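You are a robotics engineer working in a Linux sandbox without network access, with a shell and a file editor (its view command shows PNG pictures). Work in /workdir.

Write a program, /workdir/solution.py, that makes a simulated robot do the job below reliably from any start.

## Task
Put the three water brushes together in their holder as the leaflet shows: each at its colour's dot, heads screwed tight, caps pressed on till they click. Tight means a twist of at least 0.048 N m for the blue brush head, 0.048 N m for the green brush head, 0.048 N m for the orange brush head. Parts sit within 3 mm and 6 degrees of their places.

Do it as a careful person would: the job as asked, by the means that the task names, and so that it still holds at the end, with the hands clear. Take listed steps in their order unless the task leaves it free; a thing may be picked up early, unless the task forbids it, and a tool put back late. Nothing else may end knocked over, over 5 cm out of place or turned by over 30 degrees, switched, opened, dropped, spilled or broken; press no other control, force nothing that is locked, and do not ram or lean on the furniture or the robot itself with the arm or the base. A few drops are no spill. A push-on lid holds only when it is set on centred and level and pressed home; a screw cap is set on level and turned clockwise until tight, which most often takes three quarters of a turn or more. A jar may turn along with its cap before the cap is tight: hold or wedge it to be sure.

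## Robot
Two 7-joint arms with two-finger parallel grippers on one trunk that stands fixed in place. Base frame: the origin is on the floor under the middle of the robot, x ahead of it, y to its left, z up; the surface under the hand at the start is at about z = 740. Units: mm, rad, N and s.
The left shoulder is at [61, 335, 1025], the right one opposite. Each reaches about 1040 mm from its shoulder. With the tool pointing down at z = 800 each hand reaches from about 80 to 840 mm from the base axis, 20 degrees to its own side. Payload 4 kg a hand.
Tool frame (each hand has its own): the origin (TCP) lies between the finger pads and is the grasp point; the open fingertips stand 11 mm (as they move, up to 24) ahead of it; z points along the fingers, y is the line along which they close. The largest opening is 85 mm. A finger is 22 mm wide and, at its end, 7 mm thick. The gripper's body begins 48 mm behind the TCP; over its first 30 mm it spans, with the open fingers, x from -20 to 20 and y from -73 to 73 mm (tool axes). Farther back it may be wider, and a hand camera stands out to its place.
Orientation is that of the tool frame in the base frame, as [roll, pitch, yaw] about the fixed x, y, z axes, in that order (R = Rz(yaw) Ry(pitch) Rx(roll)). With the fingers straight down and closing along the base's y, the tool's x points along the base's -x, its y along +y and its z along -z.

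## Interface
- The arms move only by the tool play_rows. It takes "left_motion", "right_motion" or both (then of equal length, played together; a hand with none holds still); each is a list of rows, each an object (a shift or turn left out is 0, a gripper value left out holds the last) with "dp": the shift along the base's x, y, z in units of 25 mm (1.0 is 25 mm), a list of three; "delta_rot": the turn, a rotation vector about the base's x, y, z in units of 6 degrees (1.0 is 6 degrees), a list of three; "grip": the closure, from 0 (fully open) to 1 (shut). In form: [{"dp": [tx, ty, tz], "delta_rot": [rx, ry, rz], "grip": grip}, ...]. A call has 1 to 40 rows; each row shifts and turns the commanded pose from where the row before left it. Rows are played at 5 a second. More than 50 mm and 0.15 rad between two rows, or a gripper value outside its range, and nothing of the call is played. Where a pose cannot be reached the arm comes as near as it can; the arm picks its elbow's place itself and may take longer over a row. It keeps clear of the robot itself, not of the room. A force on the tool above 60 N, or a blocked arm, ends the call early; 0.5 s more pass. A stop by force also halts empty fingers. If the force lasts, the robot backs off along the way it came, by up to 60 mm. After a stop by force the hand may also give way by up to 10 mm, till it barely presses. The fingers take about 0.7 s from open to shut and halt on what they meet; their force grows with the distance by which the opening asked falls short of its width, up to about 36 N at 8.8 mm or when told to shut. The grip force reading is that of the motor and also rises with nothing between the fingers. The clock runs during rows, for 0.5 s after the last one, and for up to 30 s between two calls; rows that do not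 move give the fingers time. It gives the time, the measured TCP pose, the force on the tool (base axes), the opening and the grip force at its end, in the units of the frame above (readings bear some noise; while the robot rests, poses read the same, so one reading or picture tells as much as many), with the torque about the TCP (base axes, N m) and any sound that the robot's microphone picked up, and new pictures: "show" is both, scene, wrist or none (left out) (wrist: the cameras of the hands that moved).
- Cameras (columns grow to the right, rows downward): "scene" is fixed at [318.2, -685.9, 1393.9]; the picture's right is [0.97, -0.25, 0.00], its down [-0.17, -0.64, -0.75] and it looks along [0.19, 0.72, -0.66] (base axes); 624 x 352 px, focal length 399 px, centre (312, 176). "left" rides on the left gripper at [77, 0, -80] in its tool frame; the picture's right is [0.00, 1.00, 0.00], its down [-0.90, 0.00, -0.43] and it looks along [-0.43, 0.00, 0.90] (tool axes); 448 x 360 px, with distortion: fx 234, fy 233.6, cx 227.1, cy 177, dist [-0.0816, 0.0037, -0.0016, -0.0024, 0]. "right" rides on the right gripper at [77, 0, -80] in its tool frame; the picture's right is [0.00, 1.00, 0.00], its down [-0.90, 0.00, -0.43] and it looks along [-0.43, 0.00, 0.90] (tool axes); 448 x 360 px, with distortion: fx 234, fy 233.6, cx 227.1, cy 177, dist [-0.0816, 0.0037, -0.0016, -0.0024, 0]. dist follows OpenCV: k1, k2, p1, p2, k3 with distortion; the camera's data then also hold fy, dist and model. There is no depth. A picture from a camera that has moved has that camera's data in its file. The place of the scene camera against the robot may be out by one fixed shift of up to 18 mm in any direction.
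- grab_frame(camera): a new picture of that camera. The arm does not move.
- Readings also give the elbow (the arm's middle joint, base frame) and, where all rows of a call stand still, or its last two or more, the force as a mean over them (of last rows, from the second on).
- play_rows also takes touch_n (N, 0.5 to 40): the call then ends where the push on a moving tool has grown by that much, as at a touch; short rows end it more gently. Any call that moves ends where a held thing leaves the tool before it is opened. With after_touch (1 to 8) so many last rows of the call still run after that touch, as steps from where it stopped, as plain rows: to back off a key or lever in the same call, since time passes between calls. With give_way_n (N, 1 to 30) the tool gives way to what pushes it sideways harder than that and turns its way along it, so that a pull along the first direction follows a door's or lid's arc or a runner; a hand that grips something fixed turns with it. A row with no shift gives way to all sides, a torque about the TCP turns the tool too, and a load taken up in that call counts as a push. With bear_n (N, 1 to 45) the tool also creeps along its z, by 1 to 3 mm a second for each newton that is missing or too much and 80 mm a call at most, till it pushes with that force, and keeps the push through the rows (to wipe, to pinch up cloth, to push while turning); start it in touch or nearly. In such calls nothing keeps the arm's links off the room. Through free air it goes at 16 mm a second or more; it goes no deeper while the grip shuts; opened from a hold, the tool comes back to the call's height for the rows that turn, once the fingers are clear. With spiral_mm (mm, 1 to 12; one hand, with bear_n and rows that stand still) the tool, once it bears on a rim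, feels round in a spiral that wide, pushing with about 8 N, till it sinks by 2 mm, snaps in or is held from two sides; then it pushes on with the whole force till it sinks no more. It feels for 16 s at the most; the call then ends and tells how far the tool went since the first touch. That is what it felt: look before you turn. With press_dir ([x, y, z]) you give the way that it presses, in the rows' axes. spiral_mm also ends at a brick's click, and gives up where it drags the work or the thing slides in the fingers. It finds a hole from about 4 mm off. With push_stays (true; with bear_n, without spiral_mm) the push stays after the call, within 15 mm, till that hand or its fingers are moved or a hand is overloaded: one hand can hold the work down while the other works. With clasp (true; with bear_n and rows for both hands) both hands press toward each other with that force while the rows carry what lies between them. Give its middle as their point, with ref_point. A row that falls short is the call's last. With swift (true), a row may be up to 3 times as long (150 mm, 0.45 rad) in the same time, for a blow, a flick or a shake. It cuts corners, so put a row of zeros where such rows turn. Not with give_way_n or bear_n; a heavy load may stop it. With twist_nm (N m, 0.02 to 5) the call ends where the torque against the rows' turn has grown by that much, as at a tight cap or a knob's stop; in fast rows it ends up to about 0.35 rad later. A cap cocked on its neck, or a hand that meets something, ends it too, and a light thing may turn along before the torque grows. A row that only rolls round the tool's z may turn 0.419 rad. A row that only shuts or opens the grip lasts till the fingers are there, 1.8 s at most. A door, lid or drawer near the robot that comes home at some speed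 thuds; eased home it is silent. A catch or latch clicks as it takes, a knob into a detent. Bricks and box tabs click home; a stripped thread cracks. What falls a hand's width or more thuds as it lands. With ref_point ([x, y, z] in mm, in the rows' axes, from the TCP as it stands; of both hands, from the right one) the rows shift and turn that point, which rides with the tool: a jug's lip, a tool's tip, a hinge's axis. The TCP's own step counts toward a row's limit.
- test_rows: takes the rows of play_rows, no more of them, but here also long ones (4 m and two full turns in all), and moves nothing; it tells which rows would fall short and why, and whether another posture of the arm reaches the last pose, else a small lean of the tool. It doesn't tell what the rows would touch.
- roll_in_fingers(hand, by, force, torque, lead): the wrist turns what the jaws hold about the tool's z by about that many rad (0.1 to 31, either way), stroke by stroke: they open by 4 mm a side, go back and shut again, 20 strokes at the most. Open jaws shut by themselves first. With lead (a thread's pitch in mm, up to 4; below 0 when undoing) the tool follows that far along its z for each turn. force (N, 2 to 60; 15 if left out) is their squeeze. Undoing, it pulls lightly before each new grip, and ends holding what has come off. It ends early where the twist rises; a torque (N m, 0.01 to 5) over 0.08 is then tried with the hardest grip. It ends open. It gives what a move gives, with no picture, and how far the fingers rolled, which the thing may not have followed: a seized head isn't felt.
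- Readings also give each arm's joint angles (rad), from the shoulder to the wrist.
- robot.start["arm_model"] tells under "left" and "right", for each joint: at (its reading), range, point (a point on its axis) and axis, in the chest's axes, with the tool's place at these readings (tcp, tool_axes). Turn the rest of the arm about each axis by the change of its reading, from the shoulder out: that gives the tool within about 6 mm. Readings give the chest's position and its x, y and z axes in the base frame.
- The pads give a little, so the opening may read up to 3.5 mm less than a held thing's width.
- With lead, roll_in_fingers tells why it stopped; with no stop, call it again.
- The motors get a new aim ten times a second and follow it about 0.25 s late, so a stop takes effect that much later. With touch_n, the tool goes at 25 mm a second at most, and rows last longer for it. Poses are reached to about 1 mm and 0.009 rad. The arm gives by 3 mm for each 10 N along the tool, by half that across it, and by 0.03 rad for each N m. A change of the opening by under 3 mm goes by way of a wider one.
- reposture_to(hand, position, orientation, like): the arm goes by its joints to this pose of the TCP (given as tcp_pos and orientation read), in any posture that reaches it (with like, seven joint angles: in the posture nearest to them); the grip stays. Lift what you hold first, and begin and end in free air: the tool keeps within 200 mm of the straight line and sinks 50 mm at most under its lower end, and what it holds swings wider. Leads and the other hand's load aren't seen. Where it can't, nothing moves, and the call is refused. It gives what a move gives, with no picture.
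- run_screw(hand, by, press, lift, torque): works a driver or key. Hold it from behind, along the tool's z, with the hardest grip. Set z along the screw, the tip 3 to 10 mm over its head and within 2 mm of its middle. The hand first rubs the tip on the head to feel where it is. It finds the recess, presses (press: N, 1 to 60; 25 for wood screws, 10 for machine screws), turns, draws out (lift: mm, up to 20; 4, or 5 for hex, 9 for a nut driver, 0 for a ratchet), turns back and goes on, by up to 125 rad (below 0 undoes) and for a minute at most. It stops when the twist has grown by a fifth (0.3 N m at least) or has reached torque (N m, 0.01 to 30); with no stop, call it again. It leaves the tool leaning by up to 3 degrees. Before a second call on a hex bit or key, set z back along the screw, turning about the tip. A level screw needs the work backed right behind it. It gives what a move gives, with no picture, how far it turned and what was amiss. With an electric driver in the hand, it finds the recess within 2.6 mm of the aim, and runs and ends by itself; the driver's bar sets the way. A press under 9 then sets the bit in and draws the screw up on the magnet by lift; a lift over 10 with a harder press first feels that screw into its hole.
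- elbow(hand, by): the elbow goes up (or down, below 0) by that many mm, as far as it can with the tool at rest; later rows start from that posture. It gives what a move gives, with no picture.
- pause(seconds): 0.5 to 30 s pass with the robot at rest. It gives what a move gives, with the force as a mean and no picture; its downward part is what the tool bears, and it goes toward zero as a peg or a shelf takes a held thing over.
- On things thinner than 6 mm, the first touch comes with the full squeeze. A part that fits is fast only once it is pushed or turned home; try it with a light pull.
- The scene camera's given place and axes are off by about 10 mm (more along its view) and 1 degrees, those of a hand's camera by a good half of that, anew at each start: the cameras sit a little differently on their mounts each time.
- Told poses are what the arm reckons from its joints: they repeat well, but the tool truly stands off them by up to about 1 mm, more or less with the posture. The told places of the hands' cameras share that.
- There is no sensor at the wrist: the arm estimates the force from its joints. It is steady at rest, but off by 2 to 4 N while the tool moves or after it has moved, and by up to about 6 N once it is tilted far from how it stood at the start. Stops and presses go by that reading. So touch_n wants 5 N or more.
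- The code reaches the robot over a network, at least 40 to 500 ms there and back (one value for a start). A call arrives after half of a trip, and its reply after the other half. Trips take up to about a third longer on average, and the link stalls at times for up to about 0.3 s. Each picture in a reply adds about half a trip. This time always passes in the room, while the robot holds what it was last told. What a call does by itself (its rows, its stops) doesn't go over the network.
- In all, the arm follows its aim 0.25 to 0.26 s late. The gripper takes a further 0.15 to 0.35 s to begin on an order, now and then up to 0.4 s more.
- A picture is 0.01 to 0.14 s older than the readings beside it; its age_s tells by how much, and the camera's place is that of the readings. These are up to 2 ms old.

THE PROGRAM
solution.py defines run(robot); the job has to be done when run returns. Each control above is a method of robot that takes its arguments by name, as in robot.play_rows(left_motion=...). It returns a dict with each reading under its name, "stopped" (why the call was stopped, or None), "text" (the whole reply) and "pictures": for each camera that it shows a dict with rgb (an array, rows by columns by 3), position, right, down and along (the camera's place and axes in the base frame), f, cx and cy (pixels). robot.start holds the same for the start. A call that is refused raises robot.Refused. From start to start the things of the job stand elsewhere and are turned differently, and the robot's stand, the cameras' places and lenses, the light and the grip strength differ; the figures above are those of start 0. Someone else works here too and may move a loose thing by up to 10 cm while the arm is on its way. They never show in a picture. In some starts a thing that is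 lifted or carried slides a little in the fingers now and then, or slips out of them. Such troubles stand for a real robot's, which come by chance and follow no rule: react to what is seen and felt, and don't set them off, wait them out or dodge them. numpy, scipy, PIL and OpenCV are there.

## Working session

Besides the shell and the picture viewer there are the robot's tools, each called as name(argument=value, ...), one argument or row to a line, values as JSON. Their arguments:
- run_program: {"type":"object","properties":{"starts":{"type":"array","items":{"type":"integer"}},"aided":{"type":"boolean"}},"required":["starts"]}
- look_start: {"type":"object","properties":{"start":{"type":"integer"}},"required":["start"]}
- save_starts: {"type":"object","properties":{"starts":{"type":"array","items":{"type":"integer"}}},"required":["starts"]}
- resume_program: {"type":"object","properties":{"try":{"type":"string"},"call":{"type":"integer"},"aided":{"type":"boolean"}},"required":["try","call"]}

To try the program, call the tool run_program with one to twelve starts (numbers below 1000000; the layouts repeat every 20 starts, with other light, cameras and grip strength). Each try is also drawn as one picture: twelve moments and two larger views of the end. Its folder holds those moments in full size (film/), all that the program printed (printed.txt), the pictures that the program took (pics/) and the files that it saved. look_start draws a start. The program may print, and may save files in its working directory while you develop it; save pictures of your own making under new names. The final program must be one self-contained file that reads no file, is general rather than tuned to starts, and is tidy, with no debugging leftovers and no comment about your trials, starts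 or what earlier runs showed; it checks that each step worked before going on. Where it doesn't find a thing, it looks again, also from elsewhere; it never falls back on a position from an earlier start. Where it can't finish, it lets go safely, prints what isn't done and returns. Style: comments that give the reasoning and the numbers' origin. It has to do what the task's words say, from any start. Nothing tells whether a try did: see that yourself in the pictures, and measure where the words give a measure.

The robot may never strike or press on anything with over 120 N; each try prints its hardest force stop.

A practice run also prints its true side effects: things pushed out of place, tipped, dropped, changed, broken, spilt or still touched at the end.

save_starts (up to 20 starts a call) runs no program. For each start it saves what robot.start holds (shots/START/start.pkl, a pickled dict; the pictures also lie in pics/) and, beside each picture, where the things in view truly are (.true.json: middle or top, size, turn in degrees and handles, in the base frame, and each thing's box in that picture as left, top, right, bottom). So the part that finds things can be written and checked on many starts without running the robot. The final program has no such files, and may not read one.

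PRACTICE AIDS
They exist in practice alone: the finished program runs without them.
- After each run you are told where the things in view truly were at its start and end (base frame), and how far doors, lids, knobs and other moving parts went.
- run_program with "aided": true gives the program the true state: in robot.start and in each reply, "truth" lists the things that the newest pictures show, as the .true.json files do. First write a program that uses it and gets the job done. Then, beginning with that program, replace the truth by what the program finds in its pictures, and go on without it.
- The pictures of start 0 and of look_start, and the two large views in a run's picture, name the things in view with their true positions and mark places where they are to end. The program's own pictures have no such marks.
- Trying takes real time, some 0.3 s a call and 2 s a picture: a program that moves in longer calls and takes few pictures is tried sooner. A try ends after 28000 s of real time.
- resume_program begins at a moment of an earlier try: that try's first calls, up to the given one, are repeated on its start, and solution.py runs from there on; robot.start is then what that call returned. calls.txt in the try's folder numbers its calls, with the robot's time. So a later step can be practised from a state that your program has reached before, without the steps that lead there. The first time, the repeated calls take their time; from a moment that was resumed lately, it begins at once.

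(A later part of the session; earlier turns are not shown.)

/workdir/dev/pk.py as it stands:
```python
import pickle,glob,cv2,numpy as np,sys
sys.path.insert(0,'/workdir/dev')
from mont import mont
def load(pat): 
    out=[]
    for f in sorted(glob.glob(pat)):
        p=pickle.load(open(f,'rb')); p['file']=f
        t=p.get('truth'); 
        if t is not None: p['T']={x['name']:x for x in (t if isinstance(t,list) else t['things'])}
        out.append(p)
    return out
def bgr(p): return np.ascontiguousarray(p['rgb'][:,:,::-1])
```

```bash
cd /workdir; cat src/40_plan.py; cat dev/hook.py dev/inject2.py; cat dev/lib.py
```

```text
# ---------------------------------------------------------------------------- plans

HOVER = 65.0              # over the grip, for the look before the fingers go down
OPENINGS = (30.0, 22.0)   # the narrow one is for crowded places
TOP_GRIP = {"head": 5.0, "cap": 8.0}      # from above, the fingertips end this far short of the foot
# A lying part is taken at a slant, so that a quarter turn of the wrist can stand it up. The pads
# meet it this far from its middle toward the hand, which leaves its foot free.
SLANTS, SLANT_GRIP = (60.0, 50.0, 40.0, 30.0), {"barrel": 14.0, "head": 2.0, "cap": 5.0}
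MOST_TILT = 62.0          # beyond it the camera's stalk or the plug comes down to the board
TIP_ROOM = 2.0            # between the fingertips and what the part lies on
# What a part is put on reaches this far over its seat: hole's rim, barrel's neck, head's bristles.
ENTRY = {"barrel": HOLE_DEEP, "head": 9.0, "cap": 34.0}

Plan = collections.namedtuple("Plan", "cost arm grip opening purpose goal")


def side_grip(kind, pose, yaw, tilt):
    """A grip from the part's side, with the fingertips as far past its axis as a lying part allows."""
    tool = tool_pose(np.zeros(3), yaw, tilt)
    lengthwise = tool.axis @ pose.axis
    across = unit(tool.axis - lengthwise * pose.axis)
    # At a slant, it is one corner of the fingertips that leads.
    leading = PAD_HALF * np.sign(tool.R[:, 0] @ across) if tilt else 0.0
    height = MIDDLE[kind] - (SLANT_GRIP[kind] * np.sign(lengthwise) if tilt else 0.0)
    return placing([leading, 0.0, FINGERTIP], pose.along(height) + (LYING_AXIS[kind] - TIP_ROOM) * across, yaw, tilt)


def grips(kind, pose, cramped):
    """Stances in which a part might be taken, each with a charge for being unusual.

    In a cramped place the hand may lean away, stand off centre, or take a cap above the height
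    of the board's edge and the brackets.
    """
    if not is_standing(pose):
        yaw = heading(pose.axis)
        turns = [(yaw, 0.0), (yaw + 180.0, 0.0), (yaw, 20.0), (yaw + 180.0, 20.0)] if cramped else [
            (yaw, tilt) for tilt in SLANTS]
        return [(abs(tilt - 45.0) / 60, side_grip(kind, pose, yaw, tilt)) for yaw, tilt in turns]
    if kind == "barrel" or pose.lean > 90:
        return [(0.0, side_grip(kind, pose, yaw, -40.0)) for yaw in range(0, 360, 30)] if cramped else []
    variants = itertools.product((0.0, -20.0, -35.0, 20.0) if cramped else [0.0], (0.0, -5.0, 5.0) if cramped else [0.0],
                                 (0.0, 13.0) if kind == "cap" else [0.0], range(0, 360, 15))
    return [(abs(tilt) / 100 + abs(aside) / 20 + higher / 40,
             placing([aside, 0.0, FINGERTIP], pose.along(TOP_GRIP[kind] + higher + abs(tilt) / 10), yaw, tilt))
            for tilt, aside, higher, yaw in variants]


def moved_along(stance, before, after):
    """The stance that is to a part's new pose what `stance` was to its old one."""
    turned = 0.0 if is_standing(after) else wrap(heading(after.axis) - heading(before.axis))
    return np.r_[after.p + about_z(turned) @ (stance[:3] - before.p), stance[3] + turned, stance[4]]


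def stance_cost(arm, stance, opening, part):
    """The arm's strain, with charges for a tight fit and for setbacks; infinite if it will not do."""
    strain = arm.posture(stance)[0]
    if strain > 1:
        return np.inf
    gap, height = arm.scene.hand_gaps([tool_at(stance)], opening, part)
    if gap < 1.0 or height < TIP_ROOM - 1:
        return np.inf
    setbacks = sum(np.linalg.norm(stance[:2] - bad[:2]) < 25 and abs(wrap(stance[3] - bad[3])) < 25
                   and abs(stance[4] - bad[4]) < 5 for bad in arm.setbacks)
    return max(strain, 0.3) + 1.5 * ramp(-gap, -10.0, 0.0) + 0.5 * setbacks


def grip_cost(arm, part, grip):
    """The cost of a grip with the opening that suits it; one that the camera cannot watch is dear."""
    cost, opening = min((stance_cost(arm, grip, opening, part) + 0.05 * (OPENINGS[0] - opening), opening)
                        for opening in OPENINGS)
    if np.isfinite(cost):
        eye = tool_at(grip).at(CAMERA)
        cost += sum(not arm.scene.in_view(part, eye + rise * UP) for rise in (0.0, HOVER))
    return cost, opening


def mounts(arm, load):
    """Stances that put the load on its seat, each with its cost."""
    part, tilt = load.part, load.upright_tilt
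    seat = arm.scene.seat(part.kind, part.colour)
    if part.kind == "barrel":            # the hole is oblong, like the barrel
        yaws = heading(seat.R[:, 0]) + np.array([0.0, 180.0]) if abs(tilt) < MOST_TILT else []
    else:                                # screwing needs the wrist near the middle of its range
        rolls = range(-45, 46, 15) if part.kind == "head" else range(-120, 121, 20)
        in_line = abs(tilt) < 2 and abs(load.held.p[0]) < 2
        yaws = [arm.yaw_for(seat.p, roll) for roll in rolls] if in_line else []
    for yaw in yaws:
        goal = placing(load.held.p, seat.p, yaw, tilt)
        yield stance_cost(arm, lifted(goal, ENTRY[part.kind] * (part.kind != "barrel")), OPENINGS[0], part), goal


def stands(arm, load, arms):
    """The same for standing the load on the board, where some arm can carry it on to its seat."""
    part = load.part
    high = arm.scene.seat(part.kind, part.colour).raised(ENTRY[part.kind] + 2 * LOAD_GAP).p

    def stretch(other, point):
        return max(0.3, other.stretch(np.r_[point[:2], high[2] + other.hand + FINGERTIP]))

    def onward(spot):
        return max(stretch(arm, spot) - 0.4, min(max(stretch(other, spot), stretch(other, high)) for other in arms))

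    def cost(spot):                      # nothing is gained by standing it where it stands already
        return 2 * onward(spot) + (part.pose.lean < 5 and np.linalg.norm(spot - part.pose.p) < 60)

    if part.kind != "barrel" and abs(load.upright_tilt) < MOST_TILT:
        for rank, spot in enumerate(arm.scene.free_spots(part, 35.0, cost)[:4]):
            for yaw in range(0, 360, 30):
                goal = placing(load.held.p, spot, yaw, load.upright_tilt)
                yield stance_cost(arm, goal, OPENINGS[0], part) + 0.2 * rank, goal


def lays(arm, load, arms):
    """The same for laying it down; the cost includes that of the slanted grip that is to follow."""
    part, kind = load.part, load.part.kind
    tilt = min(wrap(load.upright_tilt + np.array([90.0, -90.0])), key=abs)
    for rank, spot in enumerate(arm.scene.free_spots(part, LENGTH[kind] / 2 + 20.0)[:6]):
        for yaw in range(0, 360, 30):
            goal = placing(load.held.along(MIDDLE[kind]), spot + LYING_AXIS[kind] * UP, yaw, tilt)
            cost = stance_cost(arm, goal, OPENINGS[0], part) + 0.1 * rank
            if np.isfinite(cost) and abs(tilt) < MOST_TILT:
                pose = tool_at(goal) * load.held
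                grip = side_grip(kind, pose, heading(pose.axis), 50.0)
                yield cost + min(stance_cost(other, grip, OPENINGS[0], part) for other in arms), goal


def goals(arm, load, purpose, arms, yaw):
    """The best stances for a purpose, with their costs; less turning from `yaw` is a little better."""
    found = mounts(arm, load) if purpose == "mount" else {"stand": stands, "lay": lays}[purpose](arm, load, arms)
    found = [(cost + abs(wrap(goal[3] - yaw)) / 900, goal) for cost, goal in found if np.isfinite(cost)]
    return sorted(found, key=lambda entry: entry[0])[:3]


def plans(part, arms, busy):
    """Ways to bring a part nearer to its seat, the best first; the busy arm is preferred.

    A part that cannot be mounted as it is gripped is stood up, or else laid down more handily.
    """
    for cramped in (False, True):
        options = []
        for arm in arms:
            own = []
            for charge, grip in grips(part.kind, part.pose, cramped):
                cost, opening = grip_cost(arm, part, grip)
                cost += charge + 0.5 * (arm is not busy) + abs(wrap(grip[3] - arm.stance[3])) / 900
                if np.isfinite(cost):
                    own.append((cost, arm, grip, opening))
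            options += sorted(own, key=lambda option: option[0])[:5]
        for purpose in ("mount", "stand", "lay"):
            found = [Plan(cost + more, arm, grip, opening, purpose, goal) for cost, arm, grip, opening in options
                     for more, goal in goals(arm, Load(part, tool_at(grip)), purpose, arms, grip[3])[:2]]
            found.sort(key=lambda plan: plan.cost)
            yield from sorted((plan for arm in arms for plan in [p for p in found if p.arm is arm][:4]),
                              key=lambda plan: plan.cost)


def plan_works(plan, part):
    """Whether the arm itself agrees that it can go through the whole plan from where it is."""
    arm, load = plan.arm, Load(part, tool_at(plan.grip))
    for there, roll in arm.ways(arm.stance, arm.roll, lifted(plan.grip, HOVER), max(arm.opening, plan.opening), None):
        grip = lifted(there[-1], -HOVER)
        for onward, _ in arm.ways(grip, roll, plan.goal, WIDTH[part.kind], load):
            if arm.reaches(there + [grip] + onward):
                return True
    return False


# ============================ dev hook
import pickle as _pk, functools as _ft, traceback as _tb, builtins as _bi
np.set_printoptions(suppress=True,precision=1,linewidth=250)
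_log=open('log.txt','w'); _S={'t':0,'T':{},'n':0,'d':0}
def L(*a): _bi.print('%6.1f'%_S['t'],' '*_S['d'],*a,file=_log,flush=True)
def print(*a): L('PRINT',*a); _bi.print('%.0f'%_S['t'],*a)
def _tp(part):
    t=_S['T'].get(f'{part.colour} brush {part.kind}')
    return None if t is None else (t['centre'],t['yaw'],t['tilt'],t['foot_top_z'][0])
def _est(part):
    P=part.pose
    return None if P is None else (P.along(LENGTH[part.kind]/2).round(1).tolist(),round(heading(P.axis)) if P.lean>1 else 0,round(P.lean,1))
def _f(a):
    if isinstance(a,Part): return a.name
    if isinstance(a,Arm): return a.name
    if isinstance(a,Plan): return f'Plan({a.cost:.2f} {a.arm.name} {a.grip} {a.opening} {a.purpose} {a.goal})'
    if isinstance(a,View): return f'v{getattr(a,"n",0)}'
    if isinstance(a,Pose): return f'P{a.p}'
    if isinstance(a,(list,tuple)): return '['+','.join(map(_f,a))+']'
    return str(a)
def _wrap(cls,name,after=None,before=True):
    fn=getattr(cls,name)
    @_ft.wraps(fn)
    def w(self,*a,**k):
        if before: L(name,getattr(self,'name',''),*map(_f,a),k or '')
        _S['d']+=1
        try: r=fn(self,*a,**k)
        except Exception as e:
            if not isinstance(e,Trouble): L(_tb.format_exc())
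            raise
        finally: _S['d']-=1
        if after: after(self,r,*a)
        return r
    setattr(cls,name,w)
_read=Arm.read
def _r(self,reply):
    _S['t']=reply['clock']; n=self.name
    ex=[l[:150] for l in reply['text'].split('\n') if l and not l.startswith(('clock','left_','right_','chest','left joints allow','right joints allow'))]
    try: return _read(self,reply)
    finally: L('.',n[0],self.stance,'w',self.opening,'F',reply[n+'_contact_force'],'j',np.degrees(reply[n+'_joint angles']).round().astype(int).tolist(),'el',np.round(reply[n+'_elbow']).astype(int).tolist(),*ex)
Arm.read=_r
def _look(self):
    r=self.robot.grab_frame(camera=self.name); p=r['pictures'][self.name]
    v=View(p,self.lens,self.tool,self.opening); _S['n']+=1; v.n=_S['n']
    if 'truth' in r: _S['T']={t['name']:t for t in r['truth']}
    sc=self.scene
    _pk.dump(dict(p,cam=self.name,tcp=self.tool.p,R=self.tool.R,width=self.opening,truth=r.get('truth'),seat=self.lens.seat,cast=self.lens.cast,
        holder=(sc.holder.p,sc.holder.R),parts=[(q.pose and (q.pose.p,q.pose.R),q.done) for q in sc.parts]),open('v%03d.pkl'%v.n,'wb'))
    L('LOOK',v.n,*(['load',self.load.part.name,_est(self.load.part),'true',_tp(self.load.part)] if self.load else []))
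    return v
Arm.look=_look
for _n in ('find','take','mount','put_down','screw','check_mouth','park','advance','inspect','withdraw'):
    if hasattr(Job,_n): _wrap(Job,_n)
_wrap(Job,'learn_camera',lambda j,r,a:L('CAL',a.name,a.lens.seat*[1,1,1,57,57,57],j.scene.holder.p,round(heading(j.scene.holder.R[:,0]),2),_S['T'].get('brush holder',{}).get('centre')))
def _conf(j,r,part,view):
    s=[Sight(j.scene,view,part)]; L('CONF',part.name,_est(part),_tp(part),'m %.2f r %.2f'%(match(s,part.pose),j.scene.rival_match(s,part.pose)))
_wrap(Job,'confirm',_conf,False)
_wrap(Job,'seat_in_view',lambda j,r,part,*a:L('SEAT',part.name,r.p,'nominal',j.scene.seat(part.kind,part.colour).p,'true',_tp(j.scene.part('barrel',part.colour))),False)
_wrap(Scene,'search',lambda s,r,part,views:L('SEARCH',part.name,_f(views),r and (r.along(LENGTH[part.kind]/2),round(r.lean),'%.2f'%match([Sight(s,v,part) for v in views],r)),_tp(part)),False)
_wrap(Sight,'foot_offset',lambda s,r,*a:L('FOOT',r and round(r,2)),False)
_wrap(Arm,'reaches',lambda s,r,c:None if r else L('NOREACH',_f(c)),False)
_wrap(Arm,'feel',lambda s,r,*a:s.load and L('FELT',s.load.part.name,'foot over seat %.1f'%(s.load.part.pose.p[2]-s.scene.seat(s.load.part.kind,s.load.part.colour).p[2]),r))

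_wrap(Arm,'unwind')

# ============================ dev: injected faults
_I={'rng':None,'drop':set(),'carry':False,'bias':set(),'miss':set()}
_run0=run
def run(robot):
    rng=_I['rng']=np.random.default_rng(int(abs(robot.start['left_tcp_pos'][0])*10))
    _I['drop']={f'{c} {k}' for k in KINDS for c in COLOURS if rng.random()<0.7}
    _bi.print('INJECT',len(_I['drop']))
    _run0(robot)
_set_on=Job.set_on
def _so(self,arm):
    global AIMS
    name=arm.load.part.name; aims,slide=AIMS,SLIDE['head']
    if name in _I['bias']:
        _I['bias'].discard(name); arm.load.held=arm.load.held.shifted(np.array([0,0,-3.5])); SLIDE['head']=np.inf; L('INJECT bias')
    if name in _I['miss']:
        _I['miss'].discard(name); AIMS=((0.0,3.2),)+AIMS; L('INJECT miss')
    _I['carry']=name in _I['drop']
    try: return _set_on(self,arm)
    finally: AIMS=aims; SLIDE['head']=slide; _I['carry']=False
Job.set_on=_so
_pw=Arm.play_off_the_wall
def _p(self,rows):
    if _I['carry'] and self.load:
        _I['carry']=False; _I['drop'].discard(self.load.part.name)
        k=max(1,int(len(rows)*_I['rng'].uniform(0.05,0.95)))
        _pw(self,rows[:k]); L('INJECT drop',self.load.part.name,self.stance)
        self.robot.play_rows(**{self.name+'_motion':[{'grip':0.6}]})
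        self.set_opening(0.0)
        return
    return _pw(self,rows)
Arm.play_off_the_wall=_p
_wrap(Job,'has_caught',lambda j,r,*a:L('CAUGHT',r),False)

def print(*a):
    L('PRINT',*a)
    if 'Trying' not in a[0]: _bi.print('%.0f'%_S['t'],*a)
import sys,glob,time; sys.path.insert(0,'/workdir/dev')
import os
from pk import *
for f in sorted(glob.glob('/workdir/src/[1-2]*.py')): exec(compile(open(f).read(),f,'exec'))
np.set_printoptions(suppress=True,precision=2,linewidth=200)
def mk(p,lens):
    v=View(p,lens,Pose(p["tcp"],p["R"]) if "tcp" in p else None,p.get("width",0)); v.p=p; return v
def calib(ps,verbose=False):
    lens=Lens(); vs=[]; ev=[]; first=None
    for p in ps:
        v=mk(p,lens); g=spot_holder(v,792)
        if g is None: 
            if verbose: print('no holder',p['file'])
            continue
        if first is None: learn_cast(v,g[0]); first=g=spot_holder(v,792)
        vs.append(v); ev.append(g[2])
    H,w=calibrate(vs,ev,Pose(first[0].p,about_z(heading(first[0].R[:,0]))))
    return lens,H,first[1],w,vs,ev
def draw(v,items,sc=3,box=None):
    im=cv2.resize(np.ascontiguousarray(v.rgb[:,:,::-1]).astype(np.uint8),None,fx=sc,fy=sc,interpolation=cv2.INTER_CUBIC)
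    for px,c in items:
        for q in px: cv2.circle(im,tuple(np.round((q+.5)*sc-.5).astype(int).clip(-9999,9999).tolist()),0 if sc<4 else 1,c,-1)
    if box is not None:
        x0,y0,x1,y1=[int(max(0,b*sc)) for b in box]; im=im[y0:y1,x0:x1]
    return im
def true_pose(t,kind):
    c=np.array(t['centre'],float); ft=t['foot_top_z']
    if t['tilt']<20:
        return Pose([c[0],c[1],ft[0]],about_z(t['yaw']+90))
    R=about_z(t['yaw']+90)@about_y(90)
    return Pose(np.r_[c[:2],(ft[0]+ft[1])/2]-R[:,2]*LENGTH[kind]/2,R)
def lens_of(s,cam):
    c=pickle.load(open('/workdir/dev/cal.pkl','rb'))[s,cam]; l=Lens(); l.seat,l.cast=c[0],c[1]; return l,Pose(c[2],c[3])
def crop(v,kind,P,sc=6,pad=6,extra=[]):
    allp=outline(v,kind,P)[1]; px=v.project(P.at(np.vstack(PIECES[kind])))
    tip=v.project(P.at([[0,0,LENGTH[kind]]]))
    return draw(v,[(allp,(255,0,255)),(tip,(0,0,255))]+extra,sc,np.r_[px.min(0)-pad,px.max(0)+pad])
def restore(run,n):
    p=pickle.load(open(f'/workdir/runs/{run}/v{n:03d}.pkl','rb')); l=Lens(); l.seat,l.cast=p['seat'],p['cast']
    v=mk(p,l); sc=Scene(); sc.holder=Pose(*p['holder']); sc.slot=dict(zip(COLOURS,SLOTS))
    for q,(P,d) in zip(sc.parts,p['parts']): q.pose=P and Pose(*P); q.done=d
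    if p.get('truth'): p['T']={x['name']:x for x in p['truth']}
    return sc,v
```

```bash
cd /workdir; cat src/20_vision.py
```

```text
# ---------------------------------------------------------------------------- pictures

WOOD_CHROMA = np.array([0.08, -0.14])   # log(R/G), log(B/G) of the board under white light
DARK_FLOOR = 4.0                        # grey levels added, so that noise in black has no hue


def ramp(x, low, high):
    return np.clip((x - low) / (high - low), 0.0, 1.0)


class Lens:
    """What is learnt about one camera: its true seat on its mount, and its colour cast."""

    def __init__(self):
        self.seat = np.zeros(6)
        self.cast = np.zeros(2)


class View:
    """One picture with its camera, and for each part colour a map (0..1) of where it shows."""

    def __init__(self, picture, lens, tool, opening):
        self.lens, self.tool, self.opening = lens, tool, opening
        self.rgb = np.asarray(picture["rgb"], np.float32)
        axes = np.array([picture[k] for k in ("right", "down", "along")], float).T
        self.told = Pose(picture["position"], Rotation.from_matrix(axes).as_matrix())
        self.focal = np.array([picture["f"], picture.get("fy", picture["f"])], float)
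        self.centre = np.array([picture["cx"], picture["cy"]], float)
        self.dist = np.array(picture.get("dist", np.zeros(5)), float)
        self.size = np.array(self.rgb.shape[1::-1])
        self.paint()

    def paint(self):
        log = np.log(cv2.GaussianBlur(self.rgb, (0, 0), 0.7) + DARK_FLOOR)
        r = log[..., 0] - log[..., 1] - float(self.lens.cast[0])
        b = log[..., 2] - log[..., 1] - float(self.lens.cast[1])
        self.red, self.blue, self.light = r, b, log.mean(axis=2)
        # In (r, b) the plastics lie near: green (-0.7, -0.5), blue (-0.5, 0.55), orange
        # (0.6, -0.9); gloss draws them toward (0, 0). The brown holder has the hue of orange
        # but is darker and paler, so the darker a pixel, the purer it must be to count.
        brown = np.interp(log[..., 0], [3.0, 4.0, 5.0, 5.4], [1.55, 1.05, 0.85, 0.6])
        self.maps = {
            "green": ramp(-r, 0.08, 0.36) * ramp(-b, -0.1, 0.05),
            "blue": ramp(b - r, 0.15, 0.55) * ramp(b + 0.4 * r, 0.0, 0.12),
            "orange": ramp(r - b - brown, -0.18, 0.18) * ramp(r, 0.12, 0.25),
        }
        # Blur carries orange some pixels into the dark wood, so it ends where it is half as bright.
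        bright = cv2.dilate(self.rgb[..., 0] * self.maps["orange"], np.ones((7, 7), np.uint8))
        self.maps["orange"] *= ramp(self.rgb[..., 0] / (bright + 1.0), 0.35, 0.6)
        # Where glare or a mirrored board pales a part, it is still tinted more than its ground.
        self.tints = {"green": -1.2 * r - 0.3 * b, "blue": b - r, "orange": 0.7 * (r - b)}

    @property
    def camera(self):
        return self.told.nudged(self.lens.seat)

    def pixels(self, seen):
        """Pixels of points given in the camera's own frame (OpenCV's lens model)."""
        xy = seen[..., :2] / np.maximum(seen[..., 2:], 1.0)
        xy = xy / np.maximum(1.0, np.linalg.norm(xy, axis=-1, keepdims=True) / 1.9)
        x, y = xy[..., 0], xy[..., 1]
        k1, k2, p1, p2, k3 = self.dist
        rr = x * x + y * y
        radial = 1 + rr * (k1 + rr * (k2 + rr * k3))
        u = x * radial + 2 * p1 * x * y + p2 * (rr + 2 * x * x)
        v = y * radial + 2 * p2 * x * y + p1 * (rr + 2 * y * y)
        return np.stack([u, v], axis=-1) * self.focal + self.centre

    def project(self, points):
        return self.pixels(self.camera.local(points))

    def rays(self, px):
        px = np.asarray(px, float)
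        seen = np.concatenate([(px - self.centre) / self.focal, np.ones(px.shape[:-1] + (1,))], -1)
        for _ in range(12):
            seen[..., :2] += (px - self.pixels(seen)) / self.focal
        return seen @ self.camera.R.T

    def on_level(self, px, z):
        """Where the pixels' rays meet the level z."""
        origin, rays = self.camera.p, self.rays(px)
        return origin + rays * ((z - origin[2]) / np.minimum(rays[..., 2:], -0.02))

    def inside(self, px, margin=0.0):
        return np.all((px >= margin) & (px <= self.size - 1 - margin), axis=-1)

    def sample(self, image, px):
        grid = np.asarray(px, np.float32).reshape(len(px), -1, 2)
        out = cv2.remap(image, grid, None, cv2.INTER_LINEAR, borderMode=cv2.BORDER_REPLICATE)
        return out.reshape(np.shape(px)[:-1] + image.shape[2:])

    def blobs(self, colour, least):
        count, labels, stats, _ = cv2.connectedComponentsWithStats(
            (self.maps[colour] > 0.5).astype(np.uint8))
        return [np.argwhere(labels == i)[:, ::-1].astype(float)
                for i in range(1, count) if stats[i, cv2.CC_STAT_AREA] >= least]

    def edges(self, image, px, normals, reach, least):
        """Along each outward normal, the place where `image` steps down by `least` or more.

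        The step is found in `image`; its place is then refined to a part of a pixel by seeing
        how the colours on its two sides mix.
        """
        t = np.arange(-reach - 2.0, reach + 2.01, 0.5)
        profile = self.sample(image, px[:, None] + t[:, None] * normals[:, None])
        step = (profile[:, :-8] + profile[:, 2:-6] - profile[:, 6:-2] - profile[:, 8:]) / 2
        t = t[4:-4]
        best = np.argmax(step * (1 - 0.4 * np.abs(t) / reach), axis=1)
        good = step[np.arange(len(px)), best] > least
        offset, t = t[best], np.arange(-2.5, 2.51, 0.5)
        for _ in range(2):
            rgb = self.sample(self.rgb, px[:, None] + (offset[:, None] + t)[..., None] * normals[:, None])
            outer = rgb[:, -2:].mean(axis=1, keepdims=True)
            span = rgb[:, :2].mean(axis=1, keepdims=True) - outer
            share = ((rgb[:, 2:-2] - outer) * span).sum(-1) / ((span * span).sum(-1) + 1.0)
            offset = offset + 0.5 * np.clip(share, 0.0, 1.0).sum(axis=1) - 1.75
        found = px + offset[:, None] * normals
        return found, good & self.inside(found, 3.0)


def learn_cast(view, holder):
    """Take the camera's colour cast from the bare board round the holder."""
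    spots = [(x, y, -HOLDER_HIGH) for x in (-150, -120, -90, -60, 60, 90, 120) for y in range(-140, 141, 10)]
    px = view.project(holder.at(spots))
    px = px[view.inside(px)]
    light, top = view.sample(view.light, px), view.sample(view.rgb, px).max(axis=1)
    px = px[(light > np.median(light) - 0.3) & (top < 245)]       # neither fingers nor burnt out
    if len(px) > 10:
        chroma = np.array([np.median(view.sample(m, px)) for m in (view.red, view.blue)])
        view.lens.cast = np.clip(view.lens.cast + chroma - WOOD_CHROMA, -0.25, 0.25)
        view.paint()


def settle(residuals, start, spread, scale=0.5):
    """Robust least squares; `spread` is how far each unknown is expected to be from zero.

    Neighbouring edge points err alike, so each is counted as being good to 1.5 px only.
    """
    spread = np.asarray(spread, float)

    def cost(x):
        miss = residuals(x * spread)
        miss = np.sign(miss) * scale * np.sqrt(np.log1p((miss / scale) ** 2))     # Cauchy's loss
        return np.concatenate([miss / 1.5, x])
    return least_squares(cost, np.asarray(start, float) / spread, max_nfev=12).x * spread


# ---------------------------------------------------------------------------- the holder

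RING_POINTS = 24
RING = np.array([about_z(a)[:, 0] for a in np.arange(0, 360, 360 / RING_POINTS)])


def holder_guesses(view, top_z):
    """Poses (with each colour's slot) that the blue and the green dot in the picture allow."""
    def dots(colour):
        spots = [view.on_level(blob, top_z) for blob in view.blobs(colour, 4)]
        return [s.mean(axis=0) for s in spots if np.ptp(s, axis=0).max() < 4 * DOT_R]

    for blue, green, order in itertools.product(dots("blue"), dots("green"), itertools.permutations(SLOTS)):
        slot = dict(zip(COLOURS, order))
        apart = slot["blue"] - slot["green"]
        if abs(np.linalg.norm(blue - green) / abs(apart) - 1) < 0.2:
            rot = about_z(heading((blue - green) / apart) - 90)
            pose = Pose((blue + green) / 2 - rot @ [DOT_X, (slot["blue"] + slot["green"]) / 2, 0], rot)
            if view.sample(view.red, view.project(pose.at([(DOT_X, slot["orange"], 0)])))[0] > 0.15:
                yield pose, slot


def spot_holder(view, top_z, filled=()):
    """The holder's pose, slots and edge points in a picture, or None.

    The leaflet shows dots too, so a guess counts only if the dots and holes all have their
    edges where the holder's measures put them.
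    """
    best, best_share = None, 0.5
    for guess, slot in holder_guesses(view, top_z):
        pose, evidence, shares = fit_holder(view, guess, slot, filled, (5, 5, 10, 0.015, 0.015, 0.05))
        share = np.sort(shares)[:2 + 2 * len(filled)].mean()
        if share > best_share:
            best, best_share = (pose, slot, evidence), share
    return best


def holder_edges(view, holder, slot, filled, reach):
    """Points on the dots, the empty holes and the top's rim, and where the picture has them.

    Each point also gets a number: 0 to 2 for the dots, 3 to 5 for the holes, 6 for the rim.
    """
    def sides(half, middle, count):
        for i, sign in itertools.product((0, 1), (-1, 1)):
            out = sign * np.eye(3)[i]
            along = np.linspace(-0.7, 0.7, count)[:, None] * half[1 - i] * np.eye(3)[1 - i]
            yield middle + out * half[i] + along, np.tile(out, (count, 1))

    groups = []
    for i, (colour, y) in enumerate(slot.items()):
        image = view.light + view.red if colour == "orange" else view.maps[colour]
        groups.append((i, image, [DOT_X, y, 0] + DOT_R * RING, RING))
        if colour not in filled:
            groups += [(3 + i, -view.light, *side)
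                       for side in sides(HOLE_HALF, np.array([0, y, 0]), RING_POINTS // 4)]
    eye = holder.local(view.camera.p)
    for points, out in sides(HOLDER_HALF, np.zeros(3), 20):
        if (eye - points[0]) @ out[0] < -5:          # only a far rim stands against the board
            groups.append((6, -view.light, points, out))
    found = []
    for number, image, points, out in groups:
        px = view.project(holder.at(points))
        tangent = view.project(holder.at(points + 0.1 * np.cross(UP, out))) - px
        normals = unit(tangent[:, ::-1] * [1, -1])
        normals *= np.sign(((view.project(holder.at(points + 0.1 * out)) - px) * normals).sum(1))[:, None]
        edge, good = view.edges(image, px, normals, reach, 0.22)
        found.append((points[good], normals[good], edge[good], np.full(good.sum(), number)))
    return [np.concatenate(column) for column in zip(*found)]


def fit_holder(view, holder, slot, filled=(), spread=(3, 3, 0.3, 0.001, 0.001, 0.03)):
    """Refine the holder's pose in one view.

    Gives the pose, the edge points that agree with it, and their share on each dot and hole.
    """
    step, camera = np.zeros(6), view.camera
    for reach in (6, 3, 2):
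        points, normals, edge, number = holder_edges(view, holder.nudged(step), slot, filled, reach)

        def miss(x):
            return ((view.pixels(camera.local(holder.nudged(x).at(points))) - edge) * normals).sum(1)
        step = settle(miss, step, spread, scale=reach / 4)
    agree = np.abs(miss(step)) < 1.0
    shares = np.bincount(number[agree], minlength=7)[:6] / RING_POINTS
    return holder.nudged(step), (points[agree], normals[agree], edge[agree]), shares


def calibrate(views, evidence, holder):
    """Find the camera's seat and the holder's pose from views with the wrist turned about.

    The description puts a hand's camera about 6 mm and 0.6 degrees off its given place. Each
    view also gets a small shift of its own, since the arm stands up to 1 mm off what it tells.
    """
    lens = views[0].lens

    def miss(x):
        pose = holder.nudged(np.r_[x[6:9], 0, 0, x[9]])
        return np.concatenate([
            ((view.pixels(view.told.nudged(x[:6]).local(pose.at(points) + shift)) - edge) * normals).sum(1)
            for view, (points, normals, edge), shift in zip(views, evidence, x[10:].reshape(-1, 3))])
    spread = np.r_[[5.0] * 3, [0.012] * 3, [20.0] * 3, 0.1, [0.25] * 3 * len(views)]
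    x = np.r_[lens.seat, np.zeros(len(spread) - 6)]
    for scale in (30.0, 0.5):
        x = settle(miss, x, spread, scale)
    lens.seat = x[:6]
    return holder.nudged(np.r_[x[6:9], 0, 0, x[9]]), float(np.abs(x[10:]).max())


# ---------------------------------------------------------------------------- the parts

def piece_points(kind):
    """The corners of each convex piece. A barrel is 13 x 16 in section, flat along its x."""
    a = np.radians(np.arange(0, 360, 11.25))
    circle = np.stack([np.cos(a), np.sin(a)], axis=1)
    flattened = np.sign(circle) * np.abs(circle) ** 0.8 * [13 / 16, 1]
    return [np.vstack([np.c_[r * (flattened if (kind, i) == ("barrel", 0) else circle), np.full(len(a), z)]
                       for z, r in rings]) for i, rings in enumerate(SHAPE[kind])]


PIECES = {kind: piece_points(kind) for kind in KINDS}


class Part:
    def __init__(self, kind, colour):
        self.kind, self.colour, self.name = kind, colour, f"{colour} {kind}"
        self.pose = None         # None while its place is not known
        self.last_seen = None
        self.done = False

    def lose(self):
        if self.pose is not None:
            self.last_seen = self.pose.p
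        self.pose, self.done = None, False


def outline(view, kind, pose):
    """Points (in the part's frame) on the rim of its coloured image, their pixels and normals."""
    seen_as = view.camera.inverse() * pose
    hulls = []
    for corners in PIECES[kind]:
        seen = seen_as.at(corners)
        if seen[:, 2].min() < 15:
            return np.zeros((0, 3)), np.zeros((0, 2)), np.zeros((0, 2))
        flat = seen[:, :2] / seen[:, 2:] * view.focal          # before the lens bends lines
        order = cv2.convexHull(flat.astype(np.float32), returnPoints=False).ravel()
        side = np.roll(flat[order], -1, axis=0) - flat[order]
        hulls.append((corners[order], flat[order], unit(side[:, ::-1] * [1, -1]), side))
    # Seen from the tip's side, the white piece stands before the coloured ones and bounds them too.
    white_leads = seen_as.inverse().p[2] > SHAPE[kind][-1][0][0]
    found = []
    for i, (corners, flat, normals, side) in enumerate(hulls[:COLOURED[kind] + white_leads]):
        ends = np.r_[0, np.cumsum(np.linalg.norm(side, axis=1))]
        s = np.linspace(0, ends[-1], int(np.clip(ends[-1] / 2, 12, 200)), endpoint=False)
        j = np.searchsorted(ends, s, side="right") - 1
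        share = ((s - ends[j]) / np.maximum(ends[j + 1] - ends[j], 1e-9))[:, None]
        at = flat[j] + share * side[j]
        beyond = np.full(len(s), np.inf)                       # px outside the nearest other piece
        for _, other, other_normals, _ in hulls[:i] + hulls[i + 1:]:
            beyond = np.minimum(beyond, ((at[:, None] - other) * other_normals).sum(-1).max(axis=1))
        outward = 1.0 if i < COLOURED[kind] else -1.0
        shows = outward * beyond > 1.0
        points = corners[j] + share * (np.roll(corners, -1, axis=0)[j] - corners[j])
        found.append((points[shows], outward * normals[j][shows]))
    points, normals = (np.vstack(column) for column in zip(*found))
    return points, view.pixels(seen_as.at(points)), normals


class Sight:
    """What one picture can tell about one part, leaving out where other things hide it.

    Nothing but the fingers comes before a held part, yet its own colour behind it hides its rim.
    """

    def __init__(self, scene, view, part, held=False):
        self.scene, self.view, self.kind = scene, view, part.kind
        self.map, self.tint = view.maps[part.colour], view.tints[part.colour]
        self.hidden = np.zeros(self.map.shape, np.uint8)
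        shapes = list(view.tool.at(box_corners(gripper_boxes(view.opening)[:8])))
        for other in scene.parts:
            if other is not part and other.pose is not None and (other.colour == part.colour or not held):
                shapes += [other.pose.at(corners) for corners in PIECES[other.kind]]
        shapes.append(scene.holder.at([DOT_X, scene.slot[part.colour], 0.0] + (DOT_R + 1.0) * RING))
        for corners in shapes:
            seen = view.camera.local(corners)
            if seen[:, 2].min() > 15:
                cv2.fillConvexPoly(self.hidden, cv2.convexHull(np.int32(view.pixels(seen).round())), 1)
        self.hidden = cv2.dilate(self.hidden, np.ones((3, 3), np.uint8))

    def taken_for(self, kind):
        other = copy.copy(self)
        other.kind = kind
        return other

    def shows(self, points):
        seen = self.view.camera.local(points)
        px = self.view.pixels(seen)
        free = self.view.inside(px, 3) & (seen[:, 2] > 15)
        column, row = np.int32(px[free].round()).T
        free[free] = self.hidden[row, column] == 0
        return free & ~self.scene.behind_wood(self.view.camera.p, points)

    def rim(self, pose):
        points, px, normals = outline(self.view, self.kind, pose)
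        keep = self.shows(pose.at(points))
        return points[keep], px[keep], normals[keep]

    def share(self, pose):
        """How much of the outline shows."""
        points = outline(self.view, self.kind, pose)[0]
        return self.shows(pose.at(points)).mean() if len(points) else 0.0

    def has(self, pose):
        """Whether the part's colour is where `pose` puts it; None if that place does not show."""
        points = pose.along(np.linspace(0.4, 1.6, 7) * MIDDLE[self.kind])
        points = points[self.shows(points)]
        if len(points) < 5:
            return None
        return bool(self.view.sample(self.map, self.view.project(points)).mean() > 0.2)

    def foot_offset(self, pose):
        """How far along its axis the part's foot shows beyond where `pose` puts it.

        Gives None if that place is hidden, and infinity if there is no foot within about 6 mm.
        """
        _, px, normals = self.rim(pose)
        foot, further = self.view.project(pose.along([0.0, -1.0]))
        at_foot, per_mm = normals @ unit(further - foot) > 0.8, np.linalg.norm(further - foot)
        if at_foot.sum() < 3 or per_mm < 0.4:
            return None
        px, normals = px[at_foot], normals[at_foot]
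        edge, good = self.view.edges(self.map, px, normals, np.ceil(6 * per_mm), 0.25)
        return np.median(((edge - px) * normals).sum(1)[good]) / per_mm if good.mean() > 0.5 else np.inf


def match(sights, pose, slack=0.0):
    """The share of the outline where the part's colour, or at least its tint, ends.

    Five points that count for nothing keep a glimpse from scoring as well as a full view. Colour
    where a head has its white bristles, as on a cap, halves the score.
    """
    total, count = 0.0, 5
    for sight in sights:
        view, (_, px, normals) = sight.view, sight.rim(pose)
        if len(px):
            inner, outer = (view.sample(sight.tint, px + out * normals) for out in (-1 - slack, 2 + slack))
            within, beyond = (view.sample(sight.map, px + out * normals) for out in (-1 - slack, 1.5 + slack))
            score = (np.maximum(ramp(inner - outer, 0.03, 0.15), within) * (1 - beyond)).sum()
            if sight.kind == "head":
                score *= 1 - 0.5 * view.sample(sight.map, view.project(pose.along([41.0, 43.0]))).min()
            total, count = total + score, count + len(px)
    return total / count


def fit_part(sights, pose, spread, reaches=(7, 3, 2)):
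    """Refine a part's pose on its outline; `spread` is per shift and turn in its own frame.

    Blur and shading make a part look a little fatter or thinner, which is fitted along.
    """
    pivot = np.array([0, 0, MIDDLE[sights[0].kind]])
    x = np.zeros(7)
    for reach in reaches:
        evidence = []
        for sight in sights:
            points, px, normals = sight.rim(pose.nudged(x[:6], pivot))
            if len(points):
                edge, good = sight.view.edges(sight.map, px, normals, reach, 0.3)
                evidence.append((sight.view, points[good], normals[good], edge[good]))
        if sum(len(e[1]) for e in evidence) < 8:
            break

        def miss(x):
            moved = pose.nudged(x[:6], pivot)
            return np.concatenate([((view.project(moved.at(points)) - edge) * normals).sum(1) + x[6]
                                   for view, points, normals, edge in evidence])
        x = settle(miss, x, np.r_[spread, 0.3], scale=reach / 4)
    return pose.nudged(x[:6], pivot)


def end_for_end(kind, pose):
    return pose * Pose([0, 0, 2 * MIDDLE[kind]], np.diag([1.0, -1.0, -1.0]))


def neck_sign(sights, pose):
    """Above 0 if the barrel's white neck is at the end where `pose` has it; 0 if it does not show.

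    The neck's log(B/R) is 0.13 or more above that of the wood beside it; the shadow at a foot
    gives up to 0.06. What is bluer than white counts as white.
    """
    votes = 0.0
    for sight, sign in itertools.product(sights, (1, -1)):
        end = pose if sign > 0 else end_for_end("barrel", pose)
        neck, view = end.along([96.0, 98.0]), sight.view
        aside = unit(np.cross(end.axis, neck[0] - view.camera.p))
        points = np.vstack([neck + mm * aside for mm in (-2.0, 0.0, 2.0, -10.0, 10.0)])
        if sight.shows(points).all():
            white = view.sample(view.blue - view.red, view.project(points)).clip(max=0.03)
            votes += sign * ramp(np.sort(white[:6])[3:].mean() - white[6:].mean(), 0.06, 0.13)
    return votes


def mouth_sign(sights, pose):
    """Above 0 if the cap's open end is at the foot of `pose`; 0 if neither end shows.

    The mouth is over three times as dark as the cap's side; the closed end is not.
    """
    darkness = {}
    for sight, sign in itertools.product(sights, (1, -1)):
        end = pose if sign > 0 else end_for_end("cap", pose)
        points, view = end.along([0.0, 14.0, 21.0, 28.0]), sight.view
        if angle_between(-end.axis, view.camera.p - end.p) < 68 and sight.shows(points).all():
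            light = view.sample(view.light, view.project(points))
            darkness.setdefault(sign, []).append(np.median(light[1:]) - light[0])
    return sum(sign * (np.median(values) - 1.0) for sign, values in darkness.items())
```

```bash
cd /workdir; ls runs/016_start63 | head -30; grep -nE "PRINT|INJECT|stopped|STOP|force" runs/016_start63/log.txt | sed 's/ j \[.*el \[[^]]*\]//; s/  */ /g' | grep -v "the force on the tool changed" | cut -c1-200 | head -70
```

```text
calls.txt
film
film.png
log.txt
pics
printed.txt
solution.py
v001.pkl
v002.pkl
v003.pkl
v004.pkl
v005.pkl
v006.pkl
v007.pkl
v008.pkl
v009.pkl
v010.pkl
v011.pkl
v012.pkl
v013.pkl
v014.pkl
v015.pkl
v016.pkl
v017.pkl
v018.pkl
v019.pkl
v020.pkl
v021.pkl
v022.pkl
v023.pkl
150: 190.8 INJECT drop green barrel [466.7 67.6 941.9 0.2 -35.9]
152: 194.3 PRINT Trying again: the green barrel slipped out of the fingers.
180: 231.6 PRINT Trying again: the green barrel is the other way round.
386: 570.3 . r [ 484.8 -40.6 890. -515.2 0.4] w 22.4 F [-0.1, -0.9, -0.2] fingers rolled: 3.927 strokes: 4 stopped: the twist at the wrist rose to the torque asked for
407: 595.0 INJECT drop green head [ 444.5 -39.6 965.6 -490. 0. ]
409: 598.5 PRINT Trying again: the green head slipped out of the fingers.
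479: 772.8 . r [ 484.7 18.5 888.2 -247.1 -0.5] w 22.7 F [-1.1, -0.3, -1.4] fingers rolled: 2.618 strokes: 3 stopped: the twist at the wrist rose to the torque asked for
505: 807.1 INJECT drop blue head [ 485. 79.7 945.6 -170.1 0. ]
507: 810.8 PRINT Trying again: the blue head slipped out of the fingers.
522: 835.3 . r [ 393.7 58. 887.8 -130.9 21.3] w 30.4 F [-0.9, -1.2, -2.1] stops so far: 1, the hardest at 64 N stopped in row 2 (right hand): the force on the tool passed its limit at 64 N (the readin
523: 835.3 PRINT Trying again: the right arm was stopped on its way.
605: 940.0 PRINT Trying again: the blue barrel is not where it was put.
900:1342.6 PRINT Trying again: the orange cap does not go onto its seat.
924:1369.2 PRINT Trying again: the fingers met something beside the orange cap.
929:1379.5 . r [ 414.3 -34.4 890.7 -225.5 0.1] w 30.1 F [-1.4, 0.5, 5.0] stops so far: 2, the hardest at 66 N stopped in row 6 (right hand): the force on the tool passed its limit at 66 N (the reading
930:1379.5 PRINT Trying again: the right arm was stopped on its way.
934:1386.0 . r [ 418.4 -34.8 884.7 -315. -1.1] w 32.0 F [-0.7, -0.4, -0.2] stops so far: 3, the hardest at 66 N stopped in row 6 (right hand): the force on the tool passed its limit at 60 N (the readi
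935:1386.0 PRINT Trying again: the right arm was stopped on its way.
949:1404.1 PRINT Trying again: the orange cap is not where it was.
991:1460.2 PRINT Trying again: the fingers met something beside the orange cap.
1011:1480.3 PRINT Trying again: the fingers met something beside the orange cap.
1033:1503.7 PRINT Trying again: the fingers met something beside the orange cap.
1053:1523.5 PRINT Trying again: the fingers met something beside the orange cap.
1061:1532.0 PRINT Trying again: the orange cap is not where it was.
1097:1576.2 INJECT drop green cap [ 537. -335.7 966.9 -300.5 -0.1]
1099:1579.5 PRINT Trying again: the green cap slipped out of the fingers.
1210:1695.9 PRINT Trying again: the green cap does not go onto its seat.
1314:1801.6 PRINT Trying again: the green cap does not go onto its seat.
1426:1918.3 PRINT Trying again: the green cap does not go onto its seat.
1536:2035.0 PRINT Trying again: the green cap does not go onto its seat.
1657:2164.0 PRINT Trying again: the green cap does not go onto its seat.
1786:2303.4 PRINT Trying again: the green cap does not go onto its seat.
1885:2403.0 PRINT Trying again: the green cap does not go onto its seat.
2013:2545.1 PRINT Trying again: the green cap does not go onto its seat.
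2129:2666.3 PRINT Trying again: the green cap does not go onto its seat.
2371:2998.7 PRINT Trying again: the orange barrel was not found.
2381:3011.4 PRINT Trying again: the blue barrel is not where it was.
2491:3161.6 PRINT Trying again: the way to the blue barrel has changed.
2500:3167.7 PRINT Trying again: the blue barrel is not where it was.
2618:3321.6 PRINT Trying again: the blue barrel is not where it was.
2718:3464.9 PRINT Trying again: the left arm did not get where it was sent.
2725:3469.1 PRINT Trying again: the blue barrel is not where it was.
2886:3714.6 PRINT Trying again: the blue barrel was not found.
2993:3822.7 PRINT Trying again: the green cap does not go onto its seat.
3127:3967.0 PRINT Trying again: the green cap does not go onto its seat.
3261:4115.9 PRINT Trying again: the green cap does not go onto its seat.
3376:4237.1 PRINT Trying again: the green cap does not go onto its seat.
3495:4362.4 PRINT Trying again: the green cap does not go onto its seat.
3520:4390.2 PRINT Trying again: the fingers met something beside the green cap.
3553:4429.2 PRINT Trying again: the green cap has slid in the fingers.
3576:4461.2 PRINT Trying again: the green cap is not where it was.
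3695:4628.8 PRINT Trying again: the green cap is not where it was.
3808:4794.4 PRINT Trying again: the green cap is not where it was.
3816:4803.0 PRINT Not done: orange barrel, blue barrel, orange head, blue head, orange cap, green cap, blue cap.
```

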